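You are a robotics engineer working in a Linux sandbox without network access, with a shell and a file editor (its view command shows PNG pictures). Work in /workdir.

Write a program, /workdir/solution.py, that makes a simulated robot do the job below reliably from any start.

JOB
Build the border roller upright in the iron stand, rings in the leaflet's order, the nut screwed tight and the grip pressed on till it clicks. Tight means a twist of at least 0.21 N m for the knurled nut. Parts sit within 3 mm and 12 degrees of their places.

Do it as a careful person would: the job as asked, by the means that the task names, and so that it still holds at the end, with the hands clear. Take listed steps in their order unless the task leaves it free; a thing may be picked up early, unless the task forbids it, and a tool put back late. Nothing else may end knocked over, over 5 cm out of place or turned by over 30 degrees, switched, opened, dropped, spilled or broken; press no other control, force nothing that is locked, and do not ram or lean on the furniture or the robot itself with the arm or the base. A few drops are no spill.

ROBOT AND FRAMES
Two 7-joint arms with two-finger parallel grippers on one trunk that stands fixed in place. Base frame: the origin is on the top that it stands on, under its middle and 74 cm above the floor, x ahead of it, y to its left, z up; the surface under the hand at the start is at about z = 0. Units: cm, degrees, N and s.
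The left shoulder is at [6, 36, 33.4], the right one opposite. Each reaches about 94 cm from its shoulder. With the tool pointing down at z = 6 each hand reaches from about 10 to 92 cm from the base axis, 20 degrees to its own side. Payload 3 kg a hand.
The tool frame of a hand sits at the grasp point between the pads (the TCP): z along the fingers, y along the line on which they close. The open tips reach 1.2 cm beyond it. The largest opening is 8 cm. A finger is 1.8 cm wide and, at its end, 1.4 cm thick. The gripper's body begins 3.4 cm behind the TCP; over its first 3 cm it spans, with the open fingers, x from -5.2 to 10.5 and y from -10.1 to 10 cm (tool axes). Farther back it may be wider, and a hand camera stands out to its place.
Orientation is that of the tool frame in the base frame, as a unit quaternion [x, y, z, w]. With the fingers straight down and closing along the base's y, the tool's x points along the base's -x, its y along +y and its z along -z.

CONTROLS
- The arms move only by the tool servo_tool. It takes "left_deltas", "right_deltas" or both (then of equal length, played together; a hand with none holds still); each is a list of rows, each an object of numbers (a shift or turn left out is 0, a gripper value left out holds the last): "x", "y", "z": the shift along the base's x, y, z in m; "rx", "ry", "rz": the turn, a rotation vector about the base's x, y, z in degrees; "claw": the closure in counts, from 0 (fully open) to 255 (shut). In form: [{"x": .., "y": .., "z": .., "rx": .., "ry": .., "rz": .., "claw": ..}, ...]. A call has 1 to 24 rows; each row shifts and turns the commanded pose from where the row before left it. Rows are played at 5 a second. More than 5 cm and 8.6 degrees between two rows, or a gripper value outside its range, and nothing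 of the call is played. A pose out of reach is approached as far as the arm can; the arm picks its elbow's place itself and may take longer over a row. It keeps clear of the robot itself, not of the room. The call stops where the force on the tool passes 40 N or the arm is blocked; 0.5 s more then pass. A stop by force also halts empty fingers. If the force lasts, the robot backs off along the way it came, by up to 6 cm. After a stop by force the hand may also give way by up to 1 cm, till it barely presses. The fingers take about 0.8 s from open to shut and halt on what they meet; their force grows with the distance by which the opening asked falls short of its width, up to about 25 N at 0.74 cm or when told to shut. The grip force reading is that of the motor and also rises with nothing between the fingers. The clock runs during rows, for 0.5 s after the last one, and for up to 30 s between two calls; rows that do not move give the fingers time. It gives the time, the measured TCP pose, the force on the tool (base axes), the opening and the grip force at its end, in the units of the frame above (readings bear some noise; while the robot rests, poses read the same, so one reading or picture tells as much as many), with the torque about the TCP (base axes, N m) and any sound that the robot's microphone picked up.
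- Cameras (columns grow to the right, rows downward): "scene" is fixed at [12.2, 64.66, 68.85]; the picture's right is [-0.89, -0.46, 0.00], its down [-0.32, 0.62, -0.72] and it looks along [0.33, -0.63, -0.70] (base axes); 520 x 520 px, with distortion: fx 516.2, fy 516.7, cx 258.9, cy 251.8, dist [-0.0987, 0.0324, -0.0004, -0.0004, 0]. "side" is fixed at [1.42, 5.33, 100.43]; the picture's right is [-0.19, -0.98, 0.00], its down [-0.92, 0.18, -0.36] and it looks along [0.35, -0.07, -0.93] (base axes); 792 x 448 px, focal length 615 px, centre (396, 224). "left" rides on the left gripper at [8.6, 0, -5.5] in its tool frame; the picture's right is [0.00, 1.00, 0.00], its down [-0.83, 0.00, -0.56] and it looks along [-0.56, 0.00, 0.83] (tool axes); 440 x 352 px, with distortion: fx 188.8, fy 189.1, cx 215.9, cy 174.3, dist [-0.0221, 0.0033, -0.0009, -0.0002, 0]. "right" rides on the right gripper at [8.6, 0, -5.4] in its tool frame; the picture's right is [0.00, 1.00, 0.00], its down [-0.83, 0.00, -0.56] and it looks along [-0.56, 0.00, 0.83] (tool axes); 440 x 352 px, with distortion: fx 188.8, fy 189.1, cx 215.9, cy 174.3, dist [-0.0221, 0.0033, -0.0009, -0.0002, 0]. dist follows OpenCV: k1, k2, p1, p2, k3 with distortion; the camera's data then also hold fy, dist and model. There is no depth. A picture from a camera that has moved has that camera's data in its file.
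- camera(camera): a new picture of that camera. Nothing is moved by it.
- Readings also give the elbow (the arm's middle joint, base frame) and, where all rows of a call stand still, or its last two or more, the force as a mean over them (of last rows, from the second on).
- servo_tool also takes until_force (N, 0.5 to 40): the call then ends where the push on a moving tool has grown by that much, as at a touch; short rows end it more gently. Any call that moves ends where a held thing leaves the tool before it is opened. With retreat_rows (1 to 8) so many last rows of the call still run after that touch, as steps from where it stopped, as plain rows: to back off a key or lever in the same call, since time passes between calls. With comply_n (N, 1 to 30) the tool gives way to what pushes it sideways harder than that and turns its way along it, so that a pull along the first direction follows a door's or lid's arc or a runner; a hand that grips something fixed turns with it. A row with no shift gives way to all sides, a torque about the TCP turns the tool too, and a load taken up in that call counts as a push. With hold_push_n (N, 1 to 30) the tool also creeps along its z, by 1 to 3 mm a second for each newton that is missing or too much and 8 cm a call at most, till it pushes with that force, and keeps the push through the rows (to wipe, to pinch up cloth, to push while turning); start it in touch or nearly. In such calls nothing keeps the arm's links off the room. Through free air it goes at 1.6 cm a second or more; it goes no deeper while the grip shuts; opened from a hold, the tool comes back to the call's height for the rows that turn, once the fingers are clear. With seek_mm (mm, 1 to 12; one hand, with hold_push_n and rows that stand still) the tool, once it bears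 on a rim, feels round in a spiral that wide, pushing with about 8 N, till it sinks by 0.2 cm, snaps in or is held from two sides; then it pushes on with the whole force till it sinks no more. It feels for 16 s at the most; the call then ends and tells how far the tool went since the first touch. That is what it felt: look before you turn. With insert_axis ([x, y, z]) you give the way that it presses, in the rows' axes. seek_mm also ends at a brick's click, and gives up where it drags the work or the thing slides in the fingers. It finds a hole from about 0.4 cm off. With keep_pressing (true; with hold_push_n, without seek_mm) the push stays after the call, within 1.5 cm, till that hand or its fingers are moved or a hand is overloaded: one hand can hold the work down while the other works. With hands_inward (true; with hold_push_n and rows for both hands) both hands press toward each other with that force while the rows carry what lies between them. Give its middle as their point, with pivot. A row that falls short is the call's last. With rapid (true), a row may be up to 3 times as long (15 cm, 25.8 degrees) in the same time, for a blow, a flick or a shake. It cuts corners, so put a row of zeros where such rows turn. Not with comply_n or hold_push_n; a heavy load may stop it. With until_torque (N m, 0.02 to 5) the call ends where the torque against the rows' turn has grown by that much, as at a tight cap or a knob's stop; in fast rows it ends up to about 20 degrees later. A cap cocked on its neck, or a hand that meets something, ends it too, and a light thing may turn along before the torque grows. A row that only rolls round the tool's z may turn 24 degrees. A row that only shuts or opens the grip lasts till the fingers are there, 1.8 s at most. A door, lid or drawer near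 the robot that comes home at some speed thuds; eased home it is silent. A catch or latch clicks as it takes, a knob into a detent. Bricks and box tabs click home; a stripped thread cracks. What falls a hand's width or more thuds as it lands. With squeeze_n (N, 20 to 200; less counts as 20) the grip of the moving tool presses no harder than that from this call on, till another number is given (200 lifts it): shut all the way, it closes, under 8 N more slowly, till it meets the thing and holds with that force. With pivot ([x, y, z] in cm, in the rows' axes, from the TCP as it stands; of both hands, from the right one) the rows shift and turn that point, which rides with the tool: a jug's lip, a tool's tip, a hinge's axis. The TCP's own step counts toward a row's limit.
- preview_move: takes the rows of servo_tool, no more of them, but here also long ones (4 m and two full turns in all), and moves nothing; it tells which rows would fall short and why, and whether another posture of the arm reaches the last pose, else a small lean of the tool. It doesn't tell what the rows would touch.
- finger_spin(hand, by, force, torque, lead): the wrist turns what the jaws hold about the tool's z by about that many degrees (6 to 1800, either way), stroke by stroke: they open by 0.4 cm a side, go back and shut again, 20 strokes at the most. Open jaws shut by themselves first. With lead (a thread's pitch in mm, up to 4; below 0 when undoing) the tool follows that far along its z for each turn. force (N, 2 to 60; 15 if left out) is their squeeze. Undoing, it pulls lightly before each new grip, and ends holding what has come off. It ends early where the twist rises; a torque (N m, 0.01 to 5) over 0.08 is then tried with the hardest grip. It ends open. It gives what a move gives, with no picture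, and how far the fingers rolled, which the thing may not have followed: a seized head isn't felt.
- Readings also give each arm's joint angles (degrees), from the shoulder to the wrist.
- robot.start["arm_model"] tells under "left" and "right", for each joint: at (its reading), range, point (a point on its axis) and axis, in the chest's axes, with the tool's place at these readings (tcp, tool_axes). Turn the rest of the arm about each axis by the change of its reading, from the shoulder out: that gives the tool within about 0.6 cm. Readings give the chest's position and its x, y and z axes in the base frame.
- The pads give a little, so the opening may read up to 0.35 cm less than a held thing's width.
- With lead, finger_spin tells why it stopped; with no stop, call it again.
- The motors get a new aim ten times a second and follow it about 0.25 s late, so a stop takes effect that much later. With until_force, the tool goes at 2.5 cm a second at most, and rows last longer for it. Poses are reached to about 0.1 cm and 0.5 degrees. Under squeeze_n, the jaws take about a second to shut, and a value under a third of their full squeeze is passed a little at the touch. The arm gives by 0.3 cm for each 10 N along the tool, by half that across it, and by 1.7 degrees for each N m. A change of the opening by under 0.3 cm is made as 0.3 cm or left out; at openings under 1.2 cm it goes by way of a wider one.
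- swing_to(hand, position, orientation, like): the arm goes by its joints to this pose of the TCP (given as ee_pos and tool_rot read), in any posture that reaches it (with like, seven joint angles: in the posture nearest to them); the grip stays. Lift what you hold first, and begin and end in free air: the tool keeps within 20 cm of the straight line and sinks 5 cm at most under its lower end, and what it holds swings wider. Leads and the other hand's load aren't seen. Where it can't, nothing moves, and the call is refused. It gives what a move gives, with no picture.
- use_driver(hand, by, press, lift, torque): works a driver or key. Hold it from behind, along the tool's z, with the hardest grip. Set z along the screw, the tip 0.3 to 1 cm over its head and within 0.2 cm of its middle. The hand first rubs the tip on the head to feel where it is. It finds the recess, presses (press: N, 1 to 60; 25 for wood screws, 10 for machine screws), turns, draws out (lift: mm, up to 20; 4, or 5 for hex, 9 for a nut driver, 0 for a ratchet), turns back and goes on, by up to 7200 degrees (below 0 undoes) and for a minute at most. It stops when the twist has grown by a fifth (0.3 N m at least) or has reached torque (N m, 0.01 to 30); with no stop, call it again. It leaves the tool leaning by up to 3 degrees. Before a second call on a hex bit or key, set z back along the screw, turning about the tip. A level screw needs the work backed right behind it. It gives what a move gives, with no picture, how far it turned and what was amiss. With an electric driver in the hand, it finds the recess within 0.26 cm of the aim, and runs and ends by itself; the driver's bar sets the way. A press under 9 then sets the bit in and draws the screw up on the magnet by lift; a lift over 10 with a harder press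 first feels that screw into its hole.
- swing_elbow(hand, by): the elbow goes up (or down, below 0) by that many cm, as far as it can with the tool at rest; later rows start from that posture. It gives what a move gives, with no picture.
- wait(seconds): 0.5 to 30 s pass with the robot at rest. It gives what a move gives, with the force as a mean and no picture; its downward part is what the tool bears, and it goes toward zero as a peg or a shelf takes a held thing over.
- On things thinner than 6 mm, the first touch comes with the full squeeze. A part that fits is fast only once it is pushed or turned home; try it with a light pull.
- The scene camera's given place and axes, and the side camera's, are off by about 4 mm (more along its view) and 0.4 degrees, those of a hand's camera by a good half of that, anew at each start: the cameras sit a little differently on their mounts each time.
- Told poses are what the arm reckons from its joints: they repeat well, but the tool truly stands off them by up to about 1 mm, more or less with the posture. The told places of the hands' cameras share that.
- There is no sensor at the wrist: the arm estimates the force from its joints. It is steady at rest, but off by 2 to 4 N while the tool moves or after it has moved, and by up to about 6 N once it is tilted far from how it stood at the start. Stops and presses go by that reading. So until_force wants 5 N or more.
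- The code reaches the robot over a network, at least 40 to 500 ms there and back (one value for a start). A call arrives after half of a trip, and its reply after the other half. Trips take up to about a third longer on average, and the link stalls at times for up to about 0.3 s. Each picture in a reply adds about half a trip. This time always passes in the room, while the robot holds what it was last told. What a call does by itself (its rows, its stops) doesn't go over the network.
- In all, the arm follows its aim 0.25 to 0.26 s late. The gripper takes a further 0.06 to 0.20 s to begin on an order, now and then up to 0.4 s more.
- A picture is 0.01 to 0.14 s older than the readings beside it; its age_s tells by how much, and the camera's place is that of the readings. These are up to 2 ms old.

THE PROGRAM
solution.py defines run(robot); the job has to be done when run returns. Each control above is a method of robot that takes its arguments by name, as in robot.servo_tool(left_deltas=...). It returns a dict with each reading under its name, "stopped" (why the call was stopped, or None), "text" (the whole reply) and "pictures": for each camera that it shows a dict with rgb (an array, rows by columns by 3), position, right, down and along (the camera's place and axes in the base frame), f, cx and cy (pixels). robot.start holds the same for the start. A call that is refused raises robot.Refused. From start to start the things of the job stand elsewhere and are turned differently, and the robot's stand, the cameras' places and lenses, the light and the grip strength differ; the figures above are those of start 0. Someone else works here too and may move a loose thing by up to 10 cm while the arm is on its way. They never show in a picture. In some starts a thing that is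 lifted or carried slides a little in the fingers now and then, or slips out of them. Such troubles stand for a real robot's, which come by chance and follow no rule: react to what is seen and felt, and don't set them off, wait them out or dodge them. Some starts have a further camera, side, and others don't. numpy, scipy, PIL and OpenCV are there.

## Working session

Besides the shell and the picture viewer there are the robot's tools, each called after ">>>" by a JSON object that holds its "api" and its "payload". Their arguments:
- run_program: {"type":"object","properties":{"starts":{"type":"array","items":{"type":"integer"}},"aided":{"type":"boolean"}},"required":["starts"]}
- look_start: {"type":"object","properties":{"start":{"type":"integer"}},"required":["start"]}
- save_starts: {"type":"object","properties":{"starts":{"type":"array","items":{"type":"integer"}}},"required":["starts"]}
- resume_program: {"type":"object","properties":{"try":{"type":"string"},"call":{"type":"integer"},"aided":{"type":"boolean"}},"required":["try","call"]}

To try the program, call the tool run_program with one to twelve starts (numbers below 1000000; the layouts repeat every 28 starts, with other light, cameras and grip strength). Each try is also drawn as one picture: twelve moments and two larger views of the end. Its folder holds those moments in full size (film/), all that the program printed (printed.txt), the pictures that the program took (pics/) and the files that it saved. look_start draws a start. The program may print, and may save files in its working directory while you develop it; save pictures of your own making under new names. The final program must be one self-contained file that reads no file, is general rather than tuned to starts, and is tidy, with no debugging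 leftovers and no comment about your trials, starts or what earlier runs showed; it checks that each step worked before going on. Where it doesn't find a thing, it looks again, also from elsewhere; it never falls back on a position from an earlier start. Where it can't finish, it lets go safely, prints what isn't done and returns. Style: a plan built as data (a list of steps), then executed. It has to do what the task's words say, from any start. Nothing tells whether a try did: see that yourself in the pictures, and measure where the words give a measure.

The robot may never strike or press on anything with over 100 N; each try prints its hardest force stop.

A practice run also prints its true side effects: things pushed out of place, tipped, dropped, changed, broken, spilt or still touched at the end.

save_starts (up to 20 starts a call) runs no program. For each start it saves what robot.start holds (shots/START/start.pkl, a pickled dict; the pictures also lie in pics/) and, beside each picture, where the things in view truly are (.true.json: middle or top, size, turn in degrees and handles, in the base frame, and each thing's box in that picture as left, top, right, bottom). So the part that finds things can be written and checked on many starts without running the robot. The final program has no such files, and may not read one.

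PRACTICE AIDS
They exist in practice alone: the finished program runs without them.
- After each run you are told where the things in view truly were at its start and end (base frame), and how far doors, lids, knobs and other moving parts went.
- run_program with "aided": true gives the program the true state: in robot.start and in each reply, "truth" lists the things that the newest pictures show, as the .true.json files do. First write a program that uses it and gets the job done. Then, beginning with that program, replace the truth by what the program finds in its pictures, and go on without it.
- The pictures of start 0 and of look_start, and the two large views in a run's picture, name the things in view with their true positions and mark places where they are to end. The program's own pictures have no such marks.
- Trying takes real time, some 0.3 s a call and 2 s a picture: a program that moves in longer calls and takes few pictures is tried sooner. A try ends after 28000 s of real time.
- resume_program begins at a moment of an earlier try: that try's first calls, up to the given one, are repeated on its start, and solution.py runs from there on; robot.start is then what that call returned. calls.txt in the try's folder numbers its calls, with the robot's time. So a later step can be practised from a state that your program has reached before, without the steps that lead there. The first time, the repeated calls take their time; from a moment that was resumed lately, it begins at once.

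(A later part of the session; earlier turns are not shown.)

```bash
cd /workdir && cat src/10_base.py src/20_motion.py
```

```text
"""Builds the border roller in its iron stand.

Lengths are in cm, angles in degrees and forces in N, all in the base frame unless a name says otherwise.
The file has four layers: the parts' shapes, motion, sight, and the steps of the job with the plan that lists them.
"""
from collections import Counter
from contextlib import suppress
from dataclasses import dataclass, field, replace
from itertools import permutations

import cv2
import numpy as np
from scipy import ndimage
from scipy.spatial.transform import Rotation

HANDS = ("left", "right")
OTHER = {"left": "right", "right": "left"}
SIDE = {"left": 1.0, "right": -1.0}
X, Y, Z = np.eye(3)


class Failed(Exception):
    """A step, or one attempt at it, did not work."""


# ---------------------------------------------------------------- shapes

@dataclass(frozen=True)
class Solid:
    """A piece of a part along the part's z, round or square. size and bore are radii or half sides."""
    low: float
    high: float
    size: float
    top_size: float = None
    square: bool = False
    bore: float = 0.0
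    square_bore: bool = False
    stretch: float = 1.0
    creased: bool = True

    def size_at(self, z):
        top_size = self.size if self.top_size is None else self.top_size
        return self.size + (top_size - self.size) * (z - self.low) / (self.high - self.low)

    def holds(self, points, skin=0.02):
        x, y, z = np.moveaxis(points, -1, 0)
        ways = {False: np.hypot(x, y), True: np.maximum(np.abs(x), np.abs(y) / self.stretch)}
        inside = (z > self.low - skin) & (z < self.high - skin) & (ways[self.square] < self.size_at(z) - skin)
        return inside & (ways[self.square_bore] > self.bore + skin) if self.bore else inside

    def edges(self, eye, fineness):
        """Pairs of points and tangents along the rims, and along the corners or the outline seen from the eye."""
        spacing = fineness * np.linalg.norm(eye - Z * (self.low + self.high) / 2)

        def line(start, end):
            count = max(int(np.linalg.norm(end - start) / spacing), 1)
            return start + np.outer((np.arange(count) + 0.5) / count, end - start), np.tile(unit(end - start), (count, 1))

        def corners(size, z):
            return [np.array([x * size, y * size * self.stretch, z]) for x, y in ((1, 1), (-1, 1), (-1, -1), (1, -1))]

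        def rim(size, z, square):
            if square:
                ends = corners(size, z)
                return [line(ends[i - 1], ends[i]) for i in range(4)]
            angles = np.linspace(0, 2 * np.pi, max(int(2 * np.pi * size / spacing), 8), endpoint=False)
            outward = np.c_[np.cos(angles), np.sin(angles), 0 * angles]
            return [(size * outward + z * Z, np.cross(Z, outward))]

        ends = [(self.size_at(z), z) for z in (self.low, self.high)]
        found = [edge for size, z in ends for edge in rim(size, z, self.square) if self.creased]
        found += [edge for _, z in ends if self.bore for edge in rim(self.bore, z, self.square_bore)]
        if self.square:
            return found + [line(*pair) for pair in zip(corners(*ends[0]), corners(*ends[1]))]
        grazing = self.size_at(eye[2]) / max(np.hypot(eye[0], eye[1]), 1e-6)
        for side in (-1, 1) if abs(grazing) < 1 else ():
            outward = turn(Z * (heading(eye) + side * np.degrees(np.arccos(grazing)))) @ X
            found.append(line(*(size * outward + z * Z for size, z in ends)))
        return found

    def raised(self, by):
        return replace(self, low=self.low + by, high=self.high + by)


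BOARD_TOP, BOARD_LENGTH, BOARD_DEPTH = 0.6, 88.0, 30.0
LEAFLET_WIDTH, LEAFLET_HEIGHT, LEAFLET_LEAN, LEAFLET_LEDGE = 42.0, 29.7, 30.0, 0.8
PLATE_HALF, PLATE_TOP, BOSS_TOP = 5.5, 1.0, 3.8
COLLAR_TOP, SHAFT_END, SPINDLE_LENGTH, GRIP_LENGTH = 7.6, 17.9, 21.0, 5.6

SHAPES = {
    "board": (Solid(-BOARD_TOP, 0, BOARD_DEPTH / 2, square=True, stretch=BOARD_LENGTH / BOARD_DEPTH),),
    "leaflet": (Solid(-0.05, 0, LEAFLET_WIDTH / 2, square=True, stretch=LEAFLET_HEIGHT / LEAFLET_WIDTH),),
    "stand": (Solid(0, PLATE_TOP, PLATE_HALF, square=True),
              Solid(PLATE_TOP, BOSS_TOP, 2.5, square=True, bore=1.025, square_bore=True)),
    "spindle": (Solid(0, 2.9, 1.0, square=True), Solid(2.9, 7.0, 1.23), Solid(7.0, COLLAR_TOP, 1.43),
                Solid(COLLAR_TOP, SHAFT_END, 0.6, square=True), Solid(SHAFT_END, 18.4, 0.6, 0.3, square=True, creased=False),
                Solid(18.4, SPINDLE_LENGTH, 0.37)),
    "ring": (Solid(0, 1.2, 2.3, bore=0.61, square_bore=True),),
    "flange": (Solid(0, 0.8, 2.18, bore=0.87),),
    "spacer": (Solid(0, 0.8, 1.79, bore=0.87),),
    "nut": (Solid(0, 1.0, 1.5, bore=0.41),),
    "grip": (Solid(0, 1.9, 0.995, bore=0.41), Solid(1.9, 2.6, 1.0, 1.31, creased=False), Solid(2.6, 4.65, 1.31, creased=False),
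             Solid(4.65, 5.2, 1.31, 1.08, creased=False), Solid(5.2, 5.55, 1.08, 0.75, creased=False),
             Solid(5.55, GRIP_LENGTH, 0.75, 0.7)),
}
DISCS = ("ring", "flange", "spacer", "nut")

FINGER_REACH, FINGER_HALF, PALM_DEPTH = 1.2, 0.9, 3.4
CAMERA_PLACE, CAMERA_PITCH = np.array([8.6, 0.0, -5.45]), 34.3


# ---------------------------------------------------------------- poses

def unit(vector):
    vector = np.asarray(vector, float)
    return vector / np.maximum(np.linalg.norm(vector, axis=-1, keepdims=True), 1e-9)


def turn(vector):
    """Rotation matrices for rotation vectors in degrees, in any leading shape."""
    vector = np.asarray(vector, float)
    return Rotation.from_rotvec(vector.reshape(-1, 3), degrees=True).as_matrix().reshape(vector.shape + (3,))


def turn_vector(matrix):
    return Rotation.from_matrix(matrix).as_rotvec(degrees=True)


def angle_between(a, b):
    return np.degrees(np.arctan2(np.linalg.norm(np.cross(a, b)), np.dot(a, b)))


def align(a, b):
    """The smallest rotation that takes direction a to direction b."""
    return turn(unit(np.cross(a, b)) * angle_between(a, b))


def heading(vector):
    return np.degrees(np.arctan2(vector[1], vector[0]))


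def wrap(angle, period=360.0):
    return (angle + period / 2) % period - period / 2


def tool_rotation(yaw=0.0, pitch=0.0):
    """At yaw 0 the camera is on the robot's side; pitch 0 points the fingers down, 90 level with the camera on top."""
    return turn(Z * yaw) @ turn(Y * pitch) @ np.diag([-1.0, 1.0, -1.0])


@dataclass(frozen=True)
class Pose:
    pos: np.ndarray
    rot: np.ndarray = field(default_factory=lambda: np.eye(3))

    def __matmul__(self, other):
        return Pose(self.pos + self.rot @ other.pos, self.rot @ other.rot)

    def inverse(self):
        return Pose(-self.rot.T @ self.pos, self.rot.T)

    def apply(self, points):
        return np.asarray(points, float) @ self.rot.T + self.pos

    def shifted(self, by):
        return Pose(self.pos + by, self.rot)

    def backed(self, distance):
        """Drawn back along its own z."""
        return self.shifted(-distance * self.axis)

    @property
    def axis(self):
        return self.rot[:, 2]

    @property
    def yaw(self):
        return heading(self.rot[:, 0])

    @property
    def tilt(self):
        return angle_between(self.axis, Z)


def upright(pos, yaw=0.0):
    return Pose(np.array(pos, float), turn(Z * yaw))


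def viewing(target, distance, yaw, pitch):
    """The tool pose at which the hand's camera has the target in the middle of its picture."""
    rot = tool_rotation(yaw, pitch)
    along = rot @ turn(-Y * CAMERA_PITCH) @ Z
    return Pose(target - distance * along - rot @ CAMERA_PLACE, rot)


# ---------------------------------------------------------------- motion

class Arm:
    """Kinematics of one arm and a body of balls, for many postures at once."""

    def __init__(self, hand, start):
        model = start["arm_model"][hand]
        chest = Pose(np.array(start["chest position"], float), np.array(start["chest axes"], float).T)
        self.hand = hand
        self.points = chest.apply(model["point"])
        self.axes = unit(np.array(model["axis"]) @ chest.rot.T)
        self.zero = np.array(model["at"], float)
        self.limits = np.array(model["range"], float)
        self.tool = Pose(chest.apply(model["tcp"]), chest.rot @ np.array(model["tool_axes"]).T)
        self.cross = np.cross(np.eye(3), self.axes[:, None])
        self.shoulder = self.points[0]
        balls = self._link_balls()
        self.links = np.array([link for link, _, _ in balls])
        self.balls = np.array([[*centre, radius] for _, centre, radius in balls])

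    def _link_balls(self):
        """(joint that moves it, centre, radius); the left arm is the right one's mirror image."""
        mirror = -SIDE[self.hand]
        _, across, upper, hinge, fore, bend, down = self.axes * mirror
        shoulder, elbow, wrist = self.points[[0, 3, 4]]
        head = self.points[6] - 10.7 * down
        return ([(0, shoulder - 12 * Z, 6.5), (0, shoulder - 18 * Z, 6.5), (0, shoulder - 7 * Z - 3 * across, 6.5)]
                + [(0, shoulder + k * across, 6.0) for k in (-7.5, 0, 7.5)]
                + [(1, shoulder + k * upper, 6.5) for k in (11, 20)]
                + [(2, elbow + k * hinge, 6.0) for k in (-6, 0, 6)]
                + [(3, wrist - k * fore, 6.3) for k in (32, 27, 22)]
                + [(4, wrist - k * fore + side * bend, radius)
                   for k, side, radius in ((18, 5, 5.0), (12, 8, 3.8), (6, 8.5, 4.0), (0, 7.5, 5.2))]
                + [(5, wrist + 2 * bend, 5.2), (5, wrist, 5.2), (5, (wrist + head) / 2 + 2 * down, 5.0)]
                + [(5, head + k * down, 5.0) for k in (-3.5, 2)])

    def hand_balls(self, opening):
        """Balls in the tool frame: the gripper's body and camera, and the fingers."""
        body = ([(0, y, -5.6, 2.2) for y in np.linspace(-8, 8, 7)] + [(0, y, -8.6, 3.0) for y in np.linspace(-7.3, 7.3, 5)]
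                + [(x, side * 1.3, z, radius) for side in (-1, 1) for x, z, radius in ((-4.7, -4.9, 0.55), (-4.2, -8.8, 1.0), (9.6, -6.1, 0.9))]
                + [(-3.0, 0, -6.6, 2.2), (8.2, 0, -6.6, 2.0), (5.6, 0, -8.0, 1.6), (0, 0, -13.5, 4.8), (0, 6.5 * SIDE[self.hand], -12.4, 2.6)])
        fingers = [(0, side * (opening / 2 + out), z, radius)
                   for side in (-1, 1) for out, z, radius in ((0.7, 0.2, 1.05), (1.4, -1.9, 1.3))]
        return np.array(body, float), np.array(fingers, float)

    def chain(self, joints):
        """Rotation and shift of every link from where it stood at the start."""
        angle = np.radians(joints - self.zero)[..., None, None]
        local = np.eye(3) + np.sin(angle) * self.cross + (1 - np.cos(angle)) * (self.cross @ self.cross)
        slide = self.points - (local @ self.points[..., None])[..., 0]
        rots, shifts = local.copy(), slide.copy()
        for i in range(1, 7):
            rots[..., i, :, :] = rots[..., i - 1, :, :] @ local[..., i, :, :]
            shifts[..., i, :] = shifts[..., i - 1, :] + (rots[..., i - 1, :, :] @ slide[..., i, :, None])[..., 0]
        return rots, shifts

    def link_balls(self, joints):
        rots, shifts = self.chain(joints)
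        return (rots[..., self.links, :, :] @ self.balls[:, :3, None])[..., 0] + shifts[..., self.links, :]

    def follow(self, joints, places, rots):
        """Postures along paths (path, step, ...), as the servo takes them: by the least motion of the joints.

        Also gives how far each step is missed, in cm, with the joints kept a little short of their stops."""
        joints = np.broadcast_to(joints, (len(places), 7)).astype(float)
        low = np.minimum(self.limits[:, 0] + 2.5, joints)
        high = np.maximum(self.limits[:, 1] - 2.5, joints)
        postures, misses = [], []
        for step in range(places.shape[1]):
            for last in (False, False, True):
                link_rot, link_shift = self.chain(joints)
                tcp = link_rot[:, 6] @ self.tool.pos + link_shift[:, 6]
                twist = rots[:, step] @ (link_rot[:, 6] @ self.tool.rot).transpose(0, 2, 1)
                spin = (twist[:, [2, 0, 1], [1, 2, 0]] - twist[:, [1, 2, 0], [2, 0, 1]]) / 2
                error = np.hstack([(places[:, step] - tcp) / 100, spin])
                if last:
                    break
                axes = (link_rot @ self.axes[..., None])[..., 0]
                levers = tcp[:, None] - (link_rot @ self.points[..., None])[..., 0] - link_shift
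                jacobian = np.concatenate([np.cross(axes, levers) / 100, axes], axis=2)
                gram = jacobian.transpose(0, 2, 1) @ jacobian + 2e-5 * np.eye(6)
                change = np.degrees(jacobian @ np.linalg.solve(gram, error[..., None]))[..., 0]
                change /= np.maximum(1, np.abs(change).max(axis=1, keepdims=True) / 15)
                joints = np.clip(joints + change, low, high)
            postures.append(joints)
            misses.append(100 * np.linalg.norm(error[:, :3], axis=1) + 10 * (3 - np.einsum("nii->n", twist)).clip(0) ** 0.5)
        return np.stack(postures, 1), np.stack(misses, 1)


class Room:
    """What the arms have to keep clear of. Things are upright cylinders: rows of x, y, radius, top."""

    def __init__(self, arms):
        self.frame = [(0, 0, 4.6, 9), (4.4, 0, 3.6, 11.7), (-1.5, 0, 3.0, 130)]
        self.frame += [(arm.shoulder[0] - 8, arm.shoulder[1], 10.5, 8) for arm in arms.values()]
        self.columns = [(*arm.shoulder[:2], 7.4, 14) for arm in arms.values()]
        self.things = lambda: []
        self.ground = lambda points: BOARD_TOP
        self.board = None
        self.leaflet = None

    @staticmethod
    def distance_to(cylinders, points):
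        cylinders = np.array(cylinders, np.float32)
        points = points.astype(np.float32)[..., None, :]
        out = np.hypot(points[..., 0] - cylinders[:, 0], points[..., 1] - cylinders[:, 1]) - cylinders[:, 2]
        over = points[..., 2] - cylinders[:, 3]
        return (np.hypot(out.clip(0), over.clip(0)) + np.maximum(out, over).clip(None, 0)).min(axis=-1)

    def distance(self, points, things):
        """From each point to the nearest thing but the table and the arms' own columns."""
        near = self.distance_to(self.frame + things, points)
        if self.leaflet is not None:
            across, up, front = np.moveaxis(self.leaflet.inverse().apply(points), -1, 0)
            outside = np.stack([front, np.abs(across) - LEAFLET_WIDTH / 2, up - LEAFLET_HEIGHT / 2])
            sheet = np.where(outside.max(axis=0) > 0, np.linalg.norm(outside.clip(0), axis=0), outside.max(axis=0))
            wall = 13 - (points - self.leaflet.pos) @ np.cross(Z, self.leaflet.rot[:, 0])
            near = np.minimum(near, np.minimum(sheet, wall))
        if self.board is not None:
            inside = BOARD_LENGTH / 2 + 6 - np.abs(points[..., 1] - self.board[1])
            near = np.minimum(near, np.maximum(inside, points[..., 2] - 9))
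        return near


def sweep(start, goal, shares, extra_turns=0):
    """Rotations that lie the given shares of the way from start to goal, turning about the vertical and tipping evenly."""
    quat = Rotation.from_matrix(goal @ start.T).as_quat()
    yaw = wrap(2 * np.degrees(np.arctan2(quat[2], quat[3])))
    tip = turn_vector(turn(-Z * yaw) @ goal @ start.T)
    yaw -= 360 * np.sign(yaw) * extra_turns
    shares = np.asarray(shares, float)[..., None]
    return turn(Z * yaw * shares) @ turn(tip * shares) @ start


def straight(start, goal, step=4.0, turn_step=8.0):
    """Places and rotations after each row of a straight move."""
    twist = turn_vector(goal.rot @ start.rot.T)
    count = int(np.ceil(max(np.linalg.norm(goal.pos - start.pos) / step, np.linalg.norm(twist) / turn_step, 1)))
    shares = np.arange(1, count + 1)[:, None] / count
    return start.pos + shares * (goal.pos - start.pos), turn(shares * twist) @ start.rot


def straight_through(poses, step, turn_step=8.0):
    legs = [straight(start, goal, step, turn_step) for start, goal in zip(poses, poses[1:])]
    return tuple(np.vstack(both) for both in zip(*legs))


class Body:
    """The robot: its readings, and moves that are checked against the room before they are made."""
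    ROOMY, POSTURE_DOUBT, SELF_MARGIN = 4.0, 1.0, 3.2

    def __init__(self, robot):
        self.robot = robot
        self.state = dict(robot.start)
        self.arms = {hand: Arm(hand, robot.start) for hand in HANDS}
        self.room = Room(self.arms)
        self.load = {hand: np.zeros((0, 4)) for hand in HANDS}
        self.random = np.random.default_rng(0)
        self.sounds = []

    def call(self, control, **arguments):
        try:
            reply = getattr(self.robot, control)(**arguments)
        except self.robot.Refused as refusal:
            raise Failed(f"{control} was refused: {refusal}") from refusal
        self.state.update(reply)
        self.sounds += [line for line in reply["text"].splitlines() if line.startswith("heard")]
        return reply

    def pose(self, hand):
        return Pose(np.array(self.state[hand + "_ee_pos"], float), Rotation.from_quat(self.state[hand + "_tool_rot"]).as_matrix())

    def joints(self, hand):
        return np.array(self.state[hand + "_joint angles"], float)

    def opening(self, hand):
        return self.state[hand + "_width"]

    def park_pose(self, hand):
        return Pose(np.array([40.0, 46.0 * SIDE[hand], 36.0]), tool_rotation())

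    def parked_joints(self, hand):
        return np.array([-16.2, -36.2, 0.0, 148.7, 0.0, 67.5, -16.2])

    # ---- looking ahead

    def all_balls(self, hand, joints, pose):
        arm = self.arms[hand]
        carried = np.vstack([*arm.hand_balls(8.0), self.load[hand]])
        return np.vstack([arm.link_balls(joints), pose.apply(carried[:, :3])]), np.r_[arm.balls[:, 3], carried[:, 3]]

    def clearance(self, hand, postures, places, rots, opening, load=None, things=None, other_parked=False):
        """The room that the arm has at each step: the least gap to anything else, with the fingers' gaps counted three times.

        The servo stops a margin short of the robot itself, so that is where the room ends."""
        arm, other = self.arms[hand], OTHER[hand]
        things = self.room.things() if things is None else things
        body, fingers = arm.hand_balls(opening)
        carried = np.vstack([body, fingers, self.load[hand] if load is None else load])
        links = arm.link_balls(postures)
        moving, inner = arm.links >= 3, arm.links <= 1
        centres = np.concatenate([links[..., moving, :], places[..., None, :] + carried[:, :3] @ rots.swapaxes(-1, -2)], axis=-2)
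        radii = np.r_[arm.balls[moving, 3], carried[:, 3]]
        linked, fine = np.arange(len(radii)) < moving.sum(), np.arange(len(radii)) >= moving.sum() + len(body)
        gaps = (self.room.distance(centres, things) - radii) * np.where(fine, 3, 1) - self.POSTURE_DOUBT * linked
        gaps = np.minimum(gaps, np.where(fine, np.inf, centres[..., 2] - radii - self.room.ground(centres) + 0.6))
        foreign = (self.all_balls(other, self.parked_joints(other), self.park_pose(other)) if other_parked
                   else self.all_balls(other, self.joints(other), self.pose(other)))
        outer = np.r_[arm.links[moving] >= 5, np.ones(len(carried), bool)]
        radii = np.where(fine, radii.clip(None, 1.3) - 1, radii)
        own = np.minimum.reduce([(Room.distance_to(self.room.columns, centres) - radii).min(axis=-1), ball_gap(centres, radii, *foreign),
                                 ball_gap(centres[..., outer, :], radii[outer], links[..., inner, :], arm.balls[inner, 3])])
        return np.minimum(gaps.min(axis=-1), 0.7 + 4 * (own - self.SELF_MARGIN))

    def check_way(self, hand, places, rots):
        """Refuses a move on which the arm, from the posture it has now, would meet something, or the gripper's body the ground."""
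        arm, joints = self.arms[hand], self.joints(hand)
        postures = np.vstack([joints, arm.follow(joints, places[None], rots[None])[0][0]])
        moving = arm.links >= 3
        gaps = (self.room.distance(arm.link_balls(postures)[:, moving], self.room.things()) - arm.balls[moving, 3]).min(axis=1)
        body = arm.hand_balls(0.0)[0]
        centres = places[:, None] + body[:, :3] @ rots.swapaxes(-1, -2)
        if gaps.min() < min(0.5, gaps[0] - 0.3) or (centres[..., 2] - body[:, 3] - self.room.ground(centres)).min() < -0.25:
            raise Failed(f"the {hand} arm would come too near something")

    def rate(self, hand, sequences, opening, **surroundings):
        """The least clearance on each sequence of poses, reached from the parked posture; below 0 where it can't be."""
        arm, origin = self.arms[hand], self.park_pose(hand)
        best = np.full(len(sequences), -9.0)
        lead = np.linspace(0, 1, 19)[1:]
        tails = [straight_through([poses[0], *poses], 5.1, 12.0) for poses in sequences]
        for extra_turns in (0, 1):
            chosen = [i for i, poses in enumerate(sequences) if best[i] <= -9 and
                      (not extra_turns or np.linalg.norm(turn_vector(poses[0].rot @ origin.rot.T)) > 100)]
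            if not chosen:
                break
            steps = np.arange(max(len(tails[i][0]) for i in chosen))
            places = np.array([np.vstack([origin.pos + lead[:, None] ** [1, 1, 2] * (sequences[i][0].pos - origin.pos),
                                          tails[i][0].take(steps, 0, mode="clip")]) for i in chosen])
            rots = np.array([np.vstack([sweep(origin.rot, sequences[i][0].rot, lead, extra_turns),
                                        tails[i][1].take(steps, 0, mode="clip")]) for i in chosen])
            postures, misses = arm.follow(self.parked_joints(hand), places, rots)
            tail = slice(len(lead), None)
            gaps = self.clearance(hand, postures[:, tail], places[:, tail], rots[:, tail], opening, other_parked=True, **surroundings)
            spare = np.minimum(postures - arm.limits[:, 0], arm.limits[:, 1] - postures)[:, tail].min(axis=-1)
            gaps = np.minimum(gaps, (spare - 2.5) / 1.5).min(axis=1)
            best[chosen] = np.where(misses[:, tail].max(axis=1) < 0.4, gaps.clip(-8), -9)
        return best

    def route(self, hand, goal, count=48):
        """The best of many three-legged ways to the goal, as places and rotations; None if none is free."""
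        arm, start = self.arms[hand], self.pose(hand)
        ends = np.array([start.pos, goal.pos])
        corners = np.repeat(ends[None], count, axis=0)
        heights = self.random.uniform(ends[:, 2].min(), max(42.0, ends[:, 2].max() + 4), (count, 1))
        corners[..., 2] = np.maximum(corners[..., 2], heights)
        outward = unit((ends - arm.shoulder) * [1, 1, 0])
        reach = np.linalg.norm((ends - arm.shoulder)[:, :2], axis=1)
        drift = outward * (48 - reach)[:, None] * self.random.uniform(0, 1.1, (count, 2, 1))
        drift += self.random.normal(0, 7, (count, 2, 3)) * [1, 1, 0.3]
        corners += drift * self.random.choice([0, 0.3, 1], (count, 2, 1))
        turned = np.sort(self.random.choice([0, 0, 0.25, 0.75, 1, 1], (count, 2)), axis=1)
        turned[::2] = 0, 1
        corners[0], turned[0] = ends[0] + np.outer([0.25, 0.75], ends[1] - ends[0]), (0.25, 0.75)
        knots, marks = [0, 9, 31, 40], np.arange(1, 41)
        blend = np.array([np.interp(marks, knots, row) for row in np.eye(4)]).T
        places = blend @ np.concatenate([np.broadcast_to(ends[0], (count, 1, 3)), corners, np.broadcast_to(ends[1], (count, 1, 3))], 1)
        shares = np.c_[np.zeros(count), turned, np.ones(count)] @ blend.T
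        rots = sweep(start.rot, goal.rot, shares)
        if np.linalg.norm(turn_vector(goal.rot @ start.rot.T)) > 70:
            places, rots = np.vstack([places, places]), np.vstack([rots, sweep(start.rot, goal.rot, shares, 1)])
        postures, misses = arm.follow(self.joints(hand), places, rots)
        reached = misses.max(axis=1) < 0.6
        if not reached.any():
            return None
        postures, places, rots = postures[reached], places[reached], rots[reached]
        opening = self.opening(hand)
        gaps = self.clearance(hand, postures, places, rots, opening)
        here = self.clearance(hand, self.joints(hand), start.pos, start.rot, opening)
        cost = (((self.ROOMY - gaps).clip(0) ** 2).sum(axis=1) + np.linalg.norm(np.diff(places, axis=1), axis=2).sum(axis=1) / 8
                + np.abs(np.diff(postures, axis=1)).sum(axis=(1, 2)) / 80 + np.abs(postures[:, -1, [2, 6]]).sum(axis=1) / 60)
        cost[gaps.min(axis=1) < min(0.5, here - 0.3)] = np.inf
        best = cost.argmin()
        return (places[best], rots[best]) if np.isfinite(cost[best]) else None

    # ---- moving

    def play(self, hand, places, rots, rest=1, **options):
        """Takes the tool through the poses. Gives why it was stopped, or None."""
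        self.check_way(hand, places, rots)
        start = self.pose(hand)
        shifts = np.diff(np.vstack([start.pos, places]), axis=0) / 100
        twists = turn_vector(rots @ np.concatenate([[start.rot], rots[:-1]]).transpose(0, 2, 1))
        rows = [dict(zip(("x", "y", "z", "rx", "ry", "rz"), map(float, row))) for row in np.hstack([shifts, twists])]
        rows += [{"x": 0.0}] * rest
        for first in range(0, len(rows), 24):
            reply = self.call("servo_tool", **{hand + "_deltas": rows[first:first + 24]}, **options)
            if reply["stopped"]:
                return reply["stopped"]
        return None

    def line(self, hand, *goals, step=3.0):
        """Goes straight from goal to goal, through free air."""
        stop = self.play(hand, *straight_through([self.pose(hand), *goals], step), rest=2)
        if stop or np.linalg.norm(self.pose(hand).pos - goals[-1].pos) > 1.0:
            raise Failed(f"the {hand} hand fell short on its way ({stop})")

    def feel(self, hand, goal, step=0.3, force=6.0):
        """Goes slowly toward the goal and stops at a touch. Gives the way that is left."""
        self.play(hand, *straight(self.pose(hand), goal, step), until_force=force)
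        return np.linalg.norm(goal.pos - self.pose(hand).pos)

    def press_down(self, hand, force, rows=5, **options):
        self.call("servo_tool", **{hand + "_deltas": [{"x": 0.0}] * rows}, hold_push_n=force, insert_axis=[0, 0, -1], **options)

    def ease_off(self, hand, height):
        """Rises from a press; the first of the way only takes the load off."""
        self.play(hand, *straight(self.pose(hand), self.pose(hand).shifted(height * Z), 1.0), rest=2)

    def settle(self, hand, goal, within=0.06):
        """Works off what friction leaves of a move through free air."""
        for _ in range(4):
            pose = self.pose(hand)
            if np.linalg.norm(goal.pos - pose.pos) < within and np.linalg.norm(turn_vector(goal.rot @ pose.rot.T)) < 0.4:
                return
            self.play(hand, *straight(pose, Pose((pose.pos + 2 * goal.pos) / 3, sweep(pose.rot, goal.rot, 2 / 3))), rest=0)

    def travel(self, hand, goal, by_way_of_parking=True):
        """Goes to the goal on a free way, with the other arm parked."""
        if by_way_of_parking:
            self.park(OTHER[hand])
        way = self.route(hand, goal) or self.route(hand, goal, 240)
        if way is None and by_way_of_parking:
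            self.park(hand)
            return self.travel(hand, goal, False)
        if way is None:
            raise Failed(f"no free way for the {hand} hand")
        poses, kept = [Pose(*pair) for pair in zip(*way)], [self.pose(hand)]
        for pose, following in zip(poses, poses[1:]):
            if len(straight(kept[-1], following)[0]) > 1:
                kept.append(pose)
        self.line(hand, *kept[1:], goal, step=4.0)

    def park(self, hand):
        goal = self.park_pose(hand)
        if np.linalg.norm(self.pose(hand).pos - goal.pos) > 1 or np.linalg.norm(turn_vector(goal.rot @ self.pose(hand).rot.T)) > 5:
            self.travel(hand, goal, False)
        if np.abs(self.joints(hand) - self.parked_joints(hand)).max() > 10:
            self.call("swing_to", hand=hand, position=goal.pos.tolist(), like=self.parked_joints(hand).tolist(),
                      orientation=Rotation.from_matrix(goal.rot).as_quat().tolist())

    def set_opening(self, hand, opening):
        claw = int(round(np.clip(255 * (1 - opening / 8), 0, 255)))
        self.call("servo_tool", **{hand + "_deltas": [{"claw": claw}, {"x": 0.0}]})
        return self.opening(hand)


def ball_gap(centres, radii, other_centres, other_radii):
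    squares = ((centres ** 2).sum(axis=-1)[..., None] + (other_centres ** 2).sum(axis=-1)[..., None, :]
               - 2 * centres @ other_centres.swapaxes(-1, -2))
    return (np.sqrt(squares.clip(0)) - radii[:, None] - other_radii).min(axis=(-1, -2))
```

```bash
cd /workdir && cat src/30_sight.py; cat t_grip2.py
```

```text
# ---------------------------------------------------------------- sight

def sample(image, pixels):
    """The image at pixel places of any leading shape."""
    flat = pixels.reshape(-1, 2).astype(np.float32)
    rows = np.resize(flat, (len(flat) // 1000 + 1, 1000, 2))
    values = cv2.remap(image, rows, None, cv2.INTER_LINEAR, borderMode=cv2.BORDER_REPLICATE)
    return values.reshape(rows.shape[0] * 1000, -1)[:len(flat)].reshape(pixels.shape[:-1] + image.shape[2:])


def edge_tensor(rgb, zoom=1):
    """Products xx, xy, yy of the colour gradient per pixel, relative to the brightness round about."""
    red, green, blue = np.moveaxis(cv2.GaussianBlur(rgb.astype(np.float32), (0, 0), 0.7), -1, 0)
    grey = (red + green + blue) / 3
    layers = cv2.resize(np.dstack([grey, red - green, green - blue]), None, fx=zoom, fy=zoom, interpolation=cv2.INTER_CUBIC)
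    level = cv2.resize(cv2.GaussianBlur(grey, (0, 0), 8) + 30, None, fx=zoom, fy=zoom)
    dx, dy = (cv2.Sobel(layers, cv2.CV_32F, *order, scale=zoom / 8) for order in ((1, 0), (0, 1)))
    return np.dstack([(dx * dx).sum(axis=2), (dx * dy).sum(axis=2), (dy * dy).sum(axis=2)]) / level[..., None] ** 2


def edge_strength(tensor, normal):
    """The gradient across an edge with that normal, less the gradient along it."""
    xx, xy, yy = np.moveaxis(tensor, -1, 0)
    across = (xx * normal[..., 0] ** 2 + 2 * xy * normal[..., 0] * normal[..., 1] + yy * normal[..., 1] ** 2).clip(0)
    return (np.sqrt(across) - np.sqrt((xx + yy - across).clip(0))).clip(0)


def credit(strength):
    return strength / (strength + 0.025)


class View:
    """A picture with its camera. mount corrects the camera's told place; what the gripper hides is masked."""
    ZOOM = 2

    def __init__(self, picture, mount, tool, opening, white=np.ones(3)):
        left, _, right = np.linalg.svd(np.array([picture[axis] for axis in ("right", "down", "along")], float).T)
        self.told = Pose(np.array(picture["position"], float), left @ right)
        self.camera = self.told @ mount
        self.rgb = np.ascontiguousarray(picture["rgb"])
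        self.focal = np.array([picture["f"], picture.get("fy", picture["f"])], float)
        self.centre = np.array([picture["cx"], picture["cy"]], float) - 0.5
        self.distortion = picture.get("dist", [0.0] * 5)
        self.tensor = edge_tensor(self.rgb, self.ZOOM)
        self.tool, self.white = tool, white
        self.free = np.pad(np.ones(np.array(self.rgb.shape[:2]) - 6, np.uint8), 3)
        for corners in gripper_outline(opening):
            self.cover(tool.apply(corners))

    def cover(self, corners):
        """Masks what a convex thing with these corners hides."""
        cv2.fillConvexPoly(self.free, cv2.convexHull(self.project(corners).round().astype(np.int32)), 0)

    def project(self, points):
        local = (points - self.camera.pos) @ self.camera.rot
        x, y = np.moveaxis((local[..., :2] / local[..., 2:].clip(0.01)).clip(-2, 2), -1, 0)
        k1, k2, p1, p2, k3 = self.distortion
        square = x * x + y * y
        gain = 1 + square * (k1 + square * (k2 + square * k3))
        bent = [x * gain + 2 * p1 * x * y + p2 * (square + 2 * x * x), y * gain + p1 * (square + 2 * y * y) + 2 * p2 * x * y]
        return np.stack(bent, -1) * self.focal + self.centre

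    def shows(self, pixels):
        return sample(self.free, pixels) > 0

    def trace(self, points, tangents):
        """Where edge samples lie in the picture, and their normals there."""
        pixels = self.project(points)
        return pixels, unit(self.project(points + 0.05 * tangents) - pixels)[..., ::-1] * [1, -1]

    def strength(self, pixels, normals):
        return edge_strength(sample(self.tensor, (pixels + 0.5) * self.ZOOM - 0.5), normals)

    def colours(self, points):
        pixels = self.project(points)
        return sample(self.rgb, pixels)[self.shows(pixels)].astype(float)

    def flatten(self, points):
        """The picture laid over a grid of points, and where it has something to show."""
        pixels = self.project(points)
        return sample(self.rgb, pixels), self.shows(pixels)

    def edges(self, shape, pose):
        """Points and tangents, in the shape's frame, of the edges that this camera would see."""
        eye = pose.inverse().apply(self.camera.pos)
        points, tangents = visible_edges(shape, eye, 2.5 / self.focal[0])
        seen = self.shows(self.project(pose.apply(points)))
        return points[seen], tangents[seen]


def gripper_outline(opening):
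    """Corners of convex pieces, in the tool frame, that cover the gripper as its own camera sees it."""
    def slab(z, depth, inner, outer):
        return [(x, y, z) for x in (-depth, depth) for y in (inner, outer)]
    pieces = [slab(-3.6, 3.0, -9, 9) + slab(-6.0, 3.0, -9, 9)]
    for side in (-1, 1):
        tip, neck, root = (slab(z, depth, side * (opening / 2 + inner), side * (opening / 2 + outer))
                           for z, depth, inner, outer in ((1.3, 1.0, -0.1, 1.5), (-0.9, 1.1, -0.1, 2.1), (-3.6, 1.3, 0.9, 3.9)))
        pieces += [tip + neck, neck + root]
    return pieces


def visible_edges(shape, eye, fineness):
    """Samples along the creases and outlines of a shape that an eye, given in the shape's frame, can see."""
    points, tangents = (np.vstack(both) for both in zip(*(edge for solid in shape for edge in solid.edges(eye, fineness))))
    rays = points[:, None] + unit(eye - points)[:, None] * np.geomspace(0.06, 16, 36)[:, None]
    hidden = np.zeros(len(points), bool)
    for solid in shape:
        hidden |= solid.holds(rays).any(axis=1)
    return points[~hidden], tangents[~hidden]


def agreement(shape, poses, views, reference=None):
    """For each pose, how well the shape's edges lie on edges in the views: 0 to 1."""
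    reference = reference or poses[len(poses) // 2]
    places, rots = np.array([pose.pos for pose in poses]), np.array([pose.rot.T for pose in poses])
    total, count = np.zeros(len(poses)), 0
    for view in views:
        points, tangents = view.edges(shape, reference)
        if len(points):
            pixels, normals = view.trace(points @ rots + places[:, None], tangents @ rots)
            total += np.where(view.shows(pixels), credit(view.strength(pixels, normals)), 0.1).sum(axis=1)
            count += len(points)
    return total / max(count, 20)


def edge_offsets(view, points, tangents, reach):
    """For each edge sample: its normal, the way in pixels to the likeliest edge nearby, and the trust in it."""
    pixels, normals = view.trace(points, tangents)
    steps = np.arange(-reach - 0.5, reach + 0.51, 0.5)
    profile = view.strength(pixels[:, None] + steps[:, None] * normals[:, None], normals[:, None])
    before, here, after = profile[:, :-2], profile[:, 1:-1], profile[:, 2:]
    merit = np.where((here > before) & (here >= after), credit(here / 2) * np.exp(-(steps[1:-1] / reach) ** 2), 0)
    pick = np.arange(len(points)), merit.argmax(axis=1)
    fraction = (after - before)[pick] / (2 * (2 * here - before - after)[pick] + 1e-9)
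    trust = np.where(merit[pick] > 0, credit(here[pick]) ** 2, 0)
    return normals, steps[1:-1][pick[1]] + 0.5 * fraction.clip(-0.5, 0.5), trust


def fit(shape, guess, views, shift, twist, axes=np.eye(3), reach=5.0, mount_slack=None, girth=0.0):
    """The pose near the guess that lays the shape's edges on those in the views.

    shift and twist tell how far the guess may be off along and about the axes. With mount_slack (cm, degrees)
    the views' common camera mount is fitted too, and the views are corrected. Light and blur make things look
    a little stouter or slimmer, so the shape's girth is fitted as well, lest that pass for nearness."""
    slack = np.r_[np.broadcast_to(shift, 3), np.broadcast_to(twist, 3), np.repeat(mount_slack or (0, 0), 3), girth] + 1e-6
    change, pose, cameras = np.zeros(13), guess, [view.camera for view in views]
    for window in np.geomspace(reach, 1.5, 7):
        rows, misses, weights = [np.zeros((0, 13))], [], []
        for view in views:
            points, tangents = view.edges(shape, pose)
            if len(points) < 5:
                continue
            outward = (points * [1, 1, 0]) @ pose.rot.T
            points = pose.apply(points) + change[12] * outward
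            normals, offsets, trust = edge_offsets(view, points, tangents @ pose.rot.T, window)
            local = (points - view.camera.pos) @ view.camera.rot
            pull = np.c_[normals, -(normals * local[:, :2]).sum(axis=1) / local[:, 2]] * view.focal[0] / local[:, 2:]
            push = pull @ view.camera.rot.T
            rows.append(np.hstack([push @ axes, np.radians(np.cross(points - pose.pos, push)) @ axes,
                                   -pull, -np.radians(np.cross(local, pull)), (push * outward).sum(axis=1, keepdims=True)]))
            misses.append(offsets)
            weights.append(trust * 4 / max(1, len(points) / 40))
        if not misses:
            break
        rows, misses, weights, step = np.vstack(rows), np.hstack(misses), np.hstack(weights), np.zeros(13)
        for _ in range(4):
            weighted = rows.T * weights / (1 + ((misses - rows @ step) / (0.35 * window)) ** 2)
            step = np.linalg.solve(weighted @ rows + np.diag(slack ** -2), weighted @ misses - change / slack ** 2)
        change += step
        pose = Pose(guess.pos + axes @ change[:3], turn(axes @ change[3:6]) @ guess.rot)
        for view, camera in zip(views, cameras):
            view.camera = camera @ Pose(change[6:9], turn(change[9:12]))
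    return pose


def grid(*ranges):
    """All combinations of the ranges' values, one to a row."""
    return np.stack(np.meshgrid(*ranges, indexing="ij"), -1).reshape(-1, len(ranges))


def span(half, step):
    return step * np.arange(-round(half / step), round(half / step) + 1)


def best_of(shape, guess, views, shifts=(np.zeros(3),), twists=(np.zeros(3),)):
    """The guess, shifted and turned by whichever of the given amounts agrees best with the views."""
    found = []
    for rot in turn(twists) @ guess.rot:
        poses = [Pose(guess.pos + shift, rot) for shift in shifts]
        scores = agreement(shape, poses, views, Pose(guess.pos, rot))
        found.append((scores.max(), poses[scores.argmax()]))
    return max(found, key=lambda entry: entry[0])[1]
from dev import *
import os
def search_fit(guess,views,slack=.5):
    shape=SHAPES['grip']; axes=np.array([unit(np.cross(guess.axis,Z)),unit(guess.axis*[1,1,0]),Z]).T
    return pivoted_fit(shape,guess,2.8,views,(.2,slack,.2),(2,0,3),axes,reach=3,shifts=grid(span(.6,.1),span(.4,.2),[0]),twists=np.outer(span(21,3),Z))
for run in sorted(os.path.basename(r) for p in('025','026','027','029') for r in glob.glob(f'runs/{p}_*')):
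    try: L=load(run)
    except Exception: continue
    for d in [d for d in L if d['tag'].startswith(('mount_grip','make_room')) and d['tag'].endswith(('reach_part','pick_up'))]:
        try: j=jobof(d,run)
        except Exception: continue
        p=min(j.loose,key=lambda p:np.linalg.norm(p.middle-toolpose(d).pos))
        if p.kind!='grip' or not truth(d,'wooden grip'): continue
        v=viewof(d); t=np.array(truth(d,'wooden grip')[0]['centre'])
        if np.linalg.norm(t-p.middle)>2: continue
        f=fit_lying('grip',p.pose,[v]); t0=time.time(); g=search_fit(p.pose,[v]); t0=time.time()-t0
        cols=[np.median(v.colours(g.apply(pts)),axis=0) for pts,_,_ in patches('grip')]
        e=lambda q:np.linalg.norm((q.apply(2.8*Z)-t)[:2])
        print(run[:3],run[9:],d['call'],'err %.2f %.2f %.2f'%(e(p.pose),e(f),e(g)),'dyaw %.0f'%wrap(heading(g.axis)-heading(f.axis)),'agree %.2f %.2f'%tuple(agreement(SHAPES['grip'],[q],[v])[0] for q in(f,g)),'col %.2f'%colour_match('grip',g,v)[0],tint(cols[0],v.white),int(cols[0][1]),tint(cols[1],v.white),'%.2fs'%t0)
```

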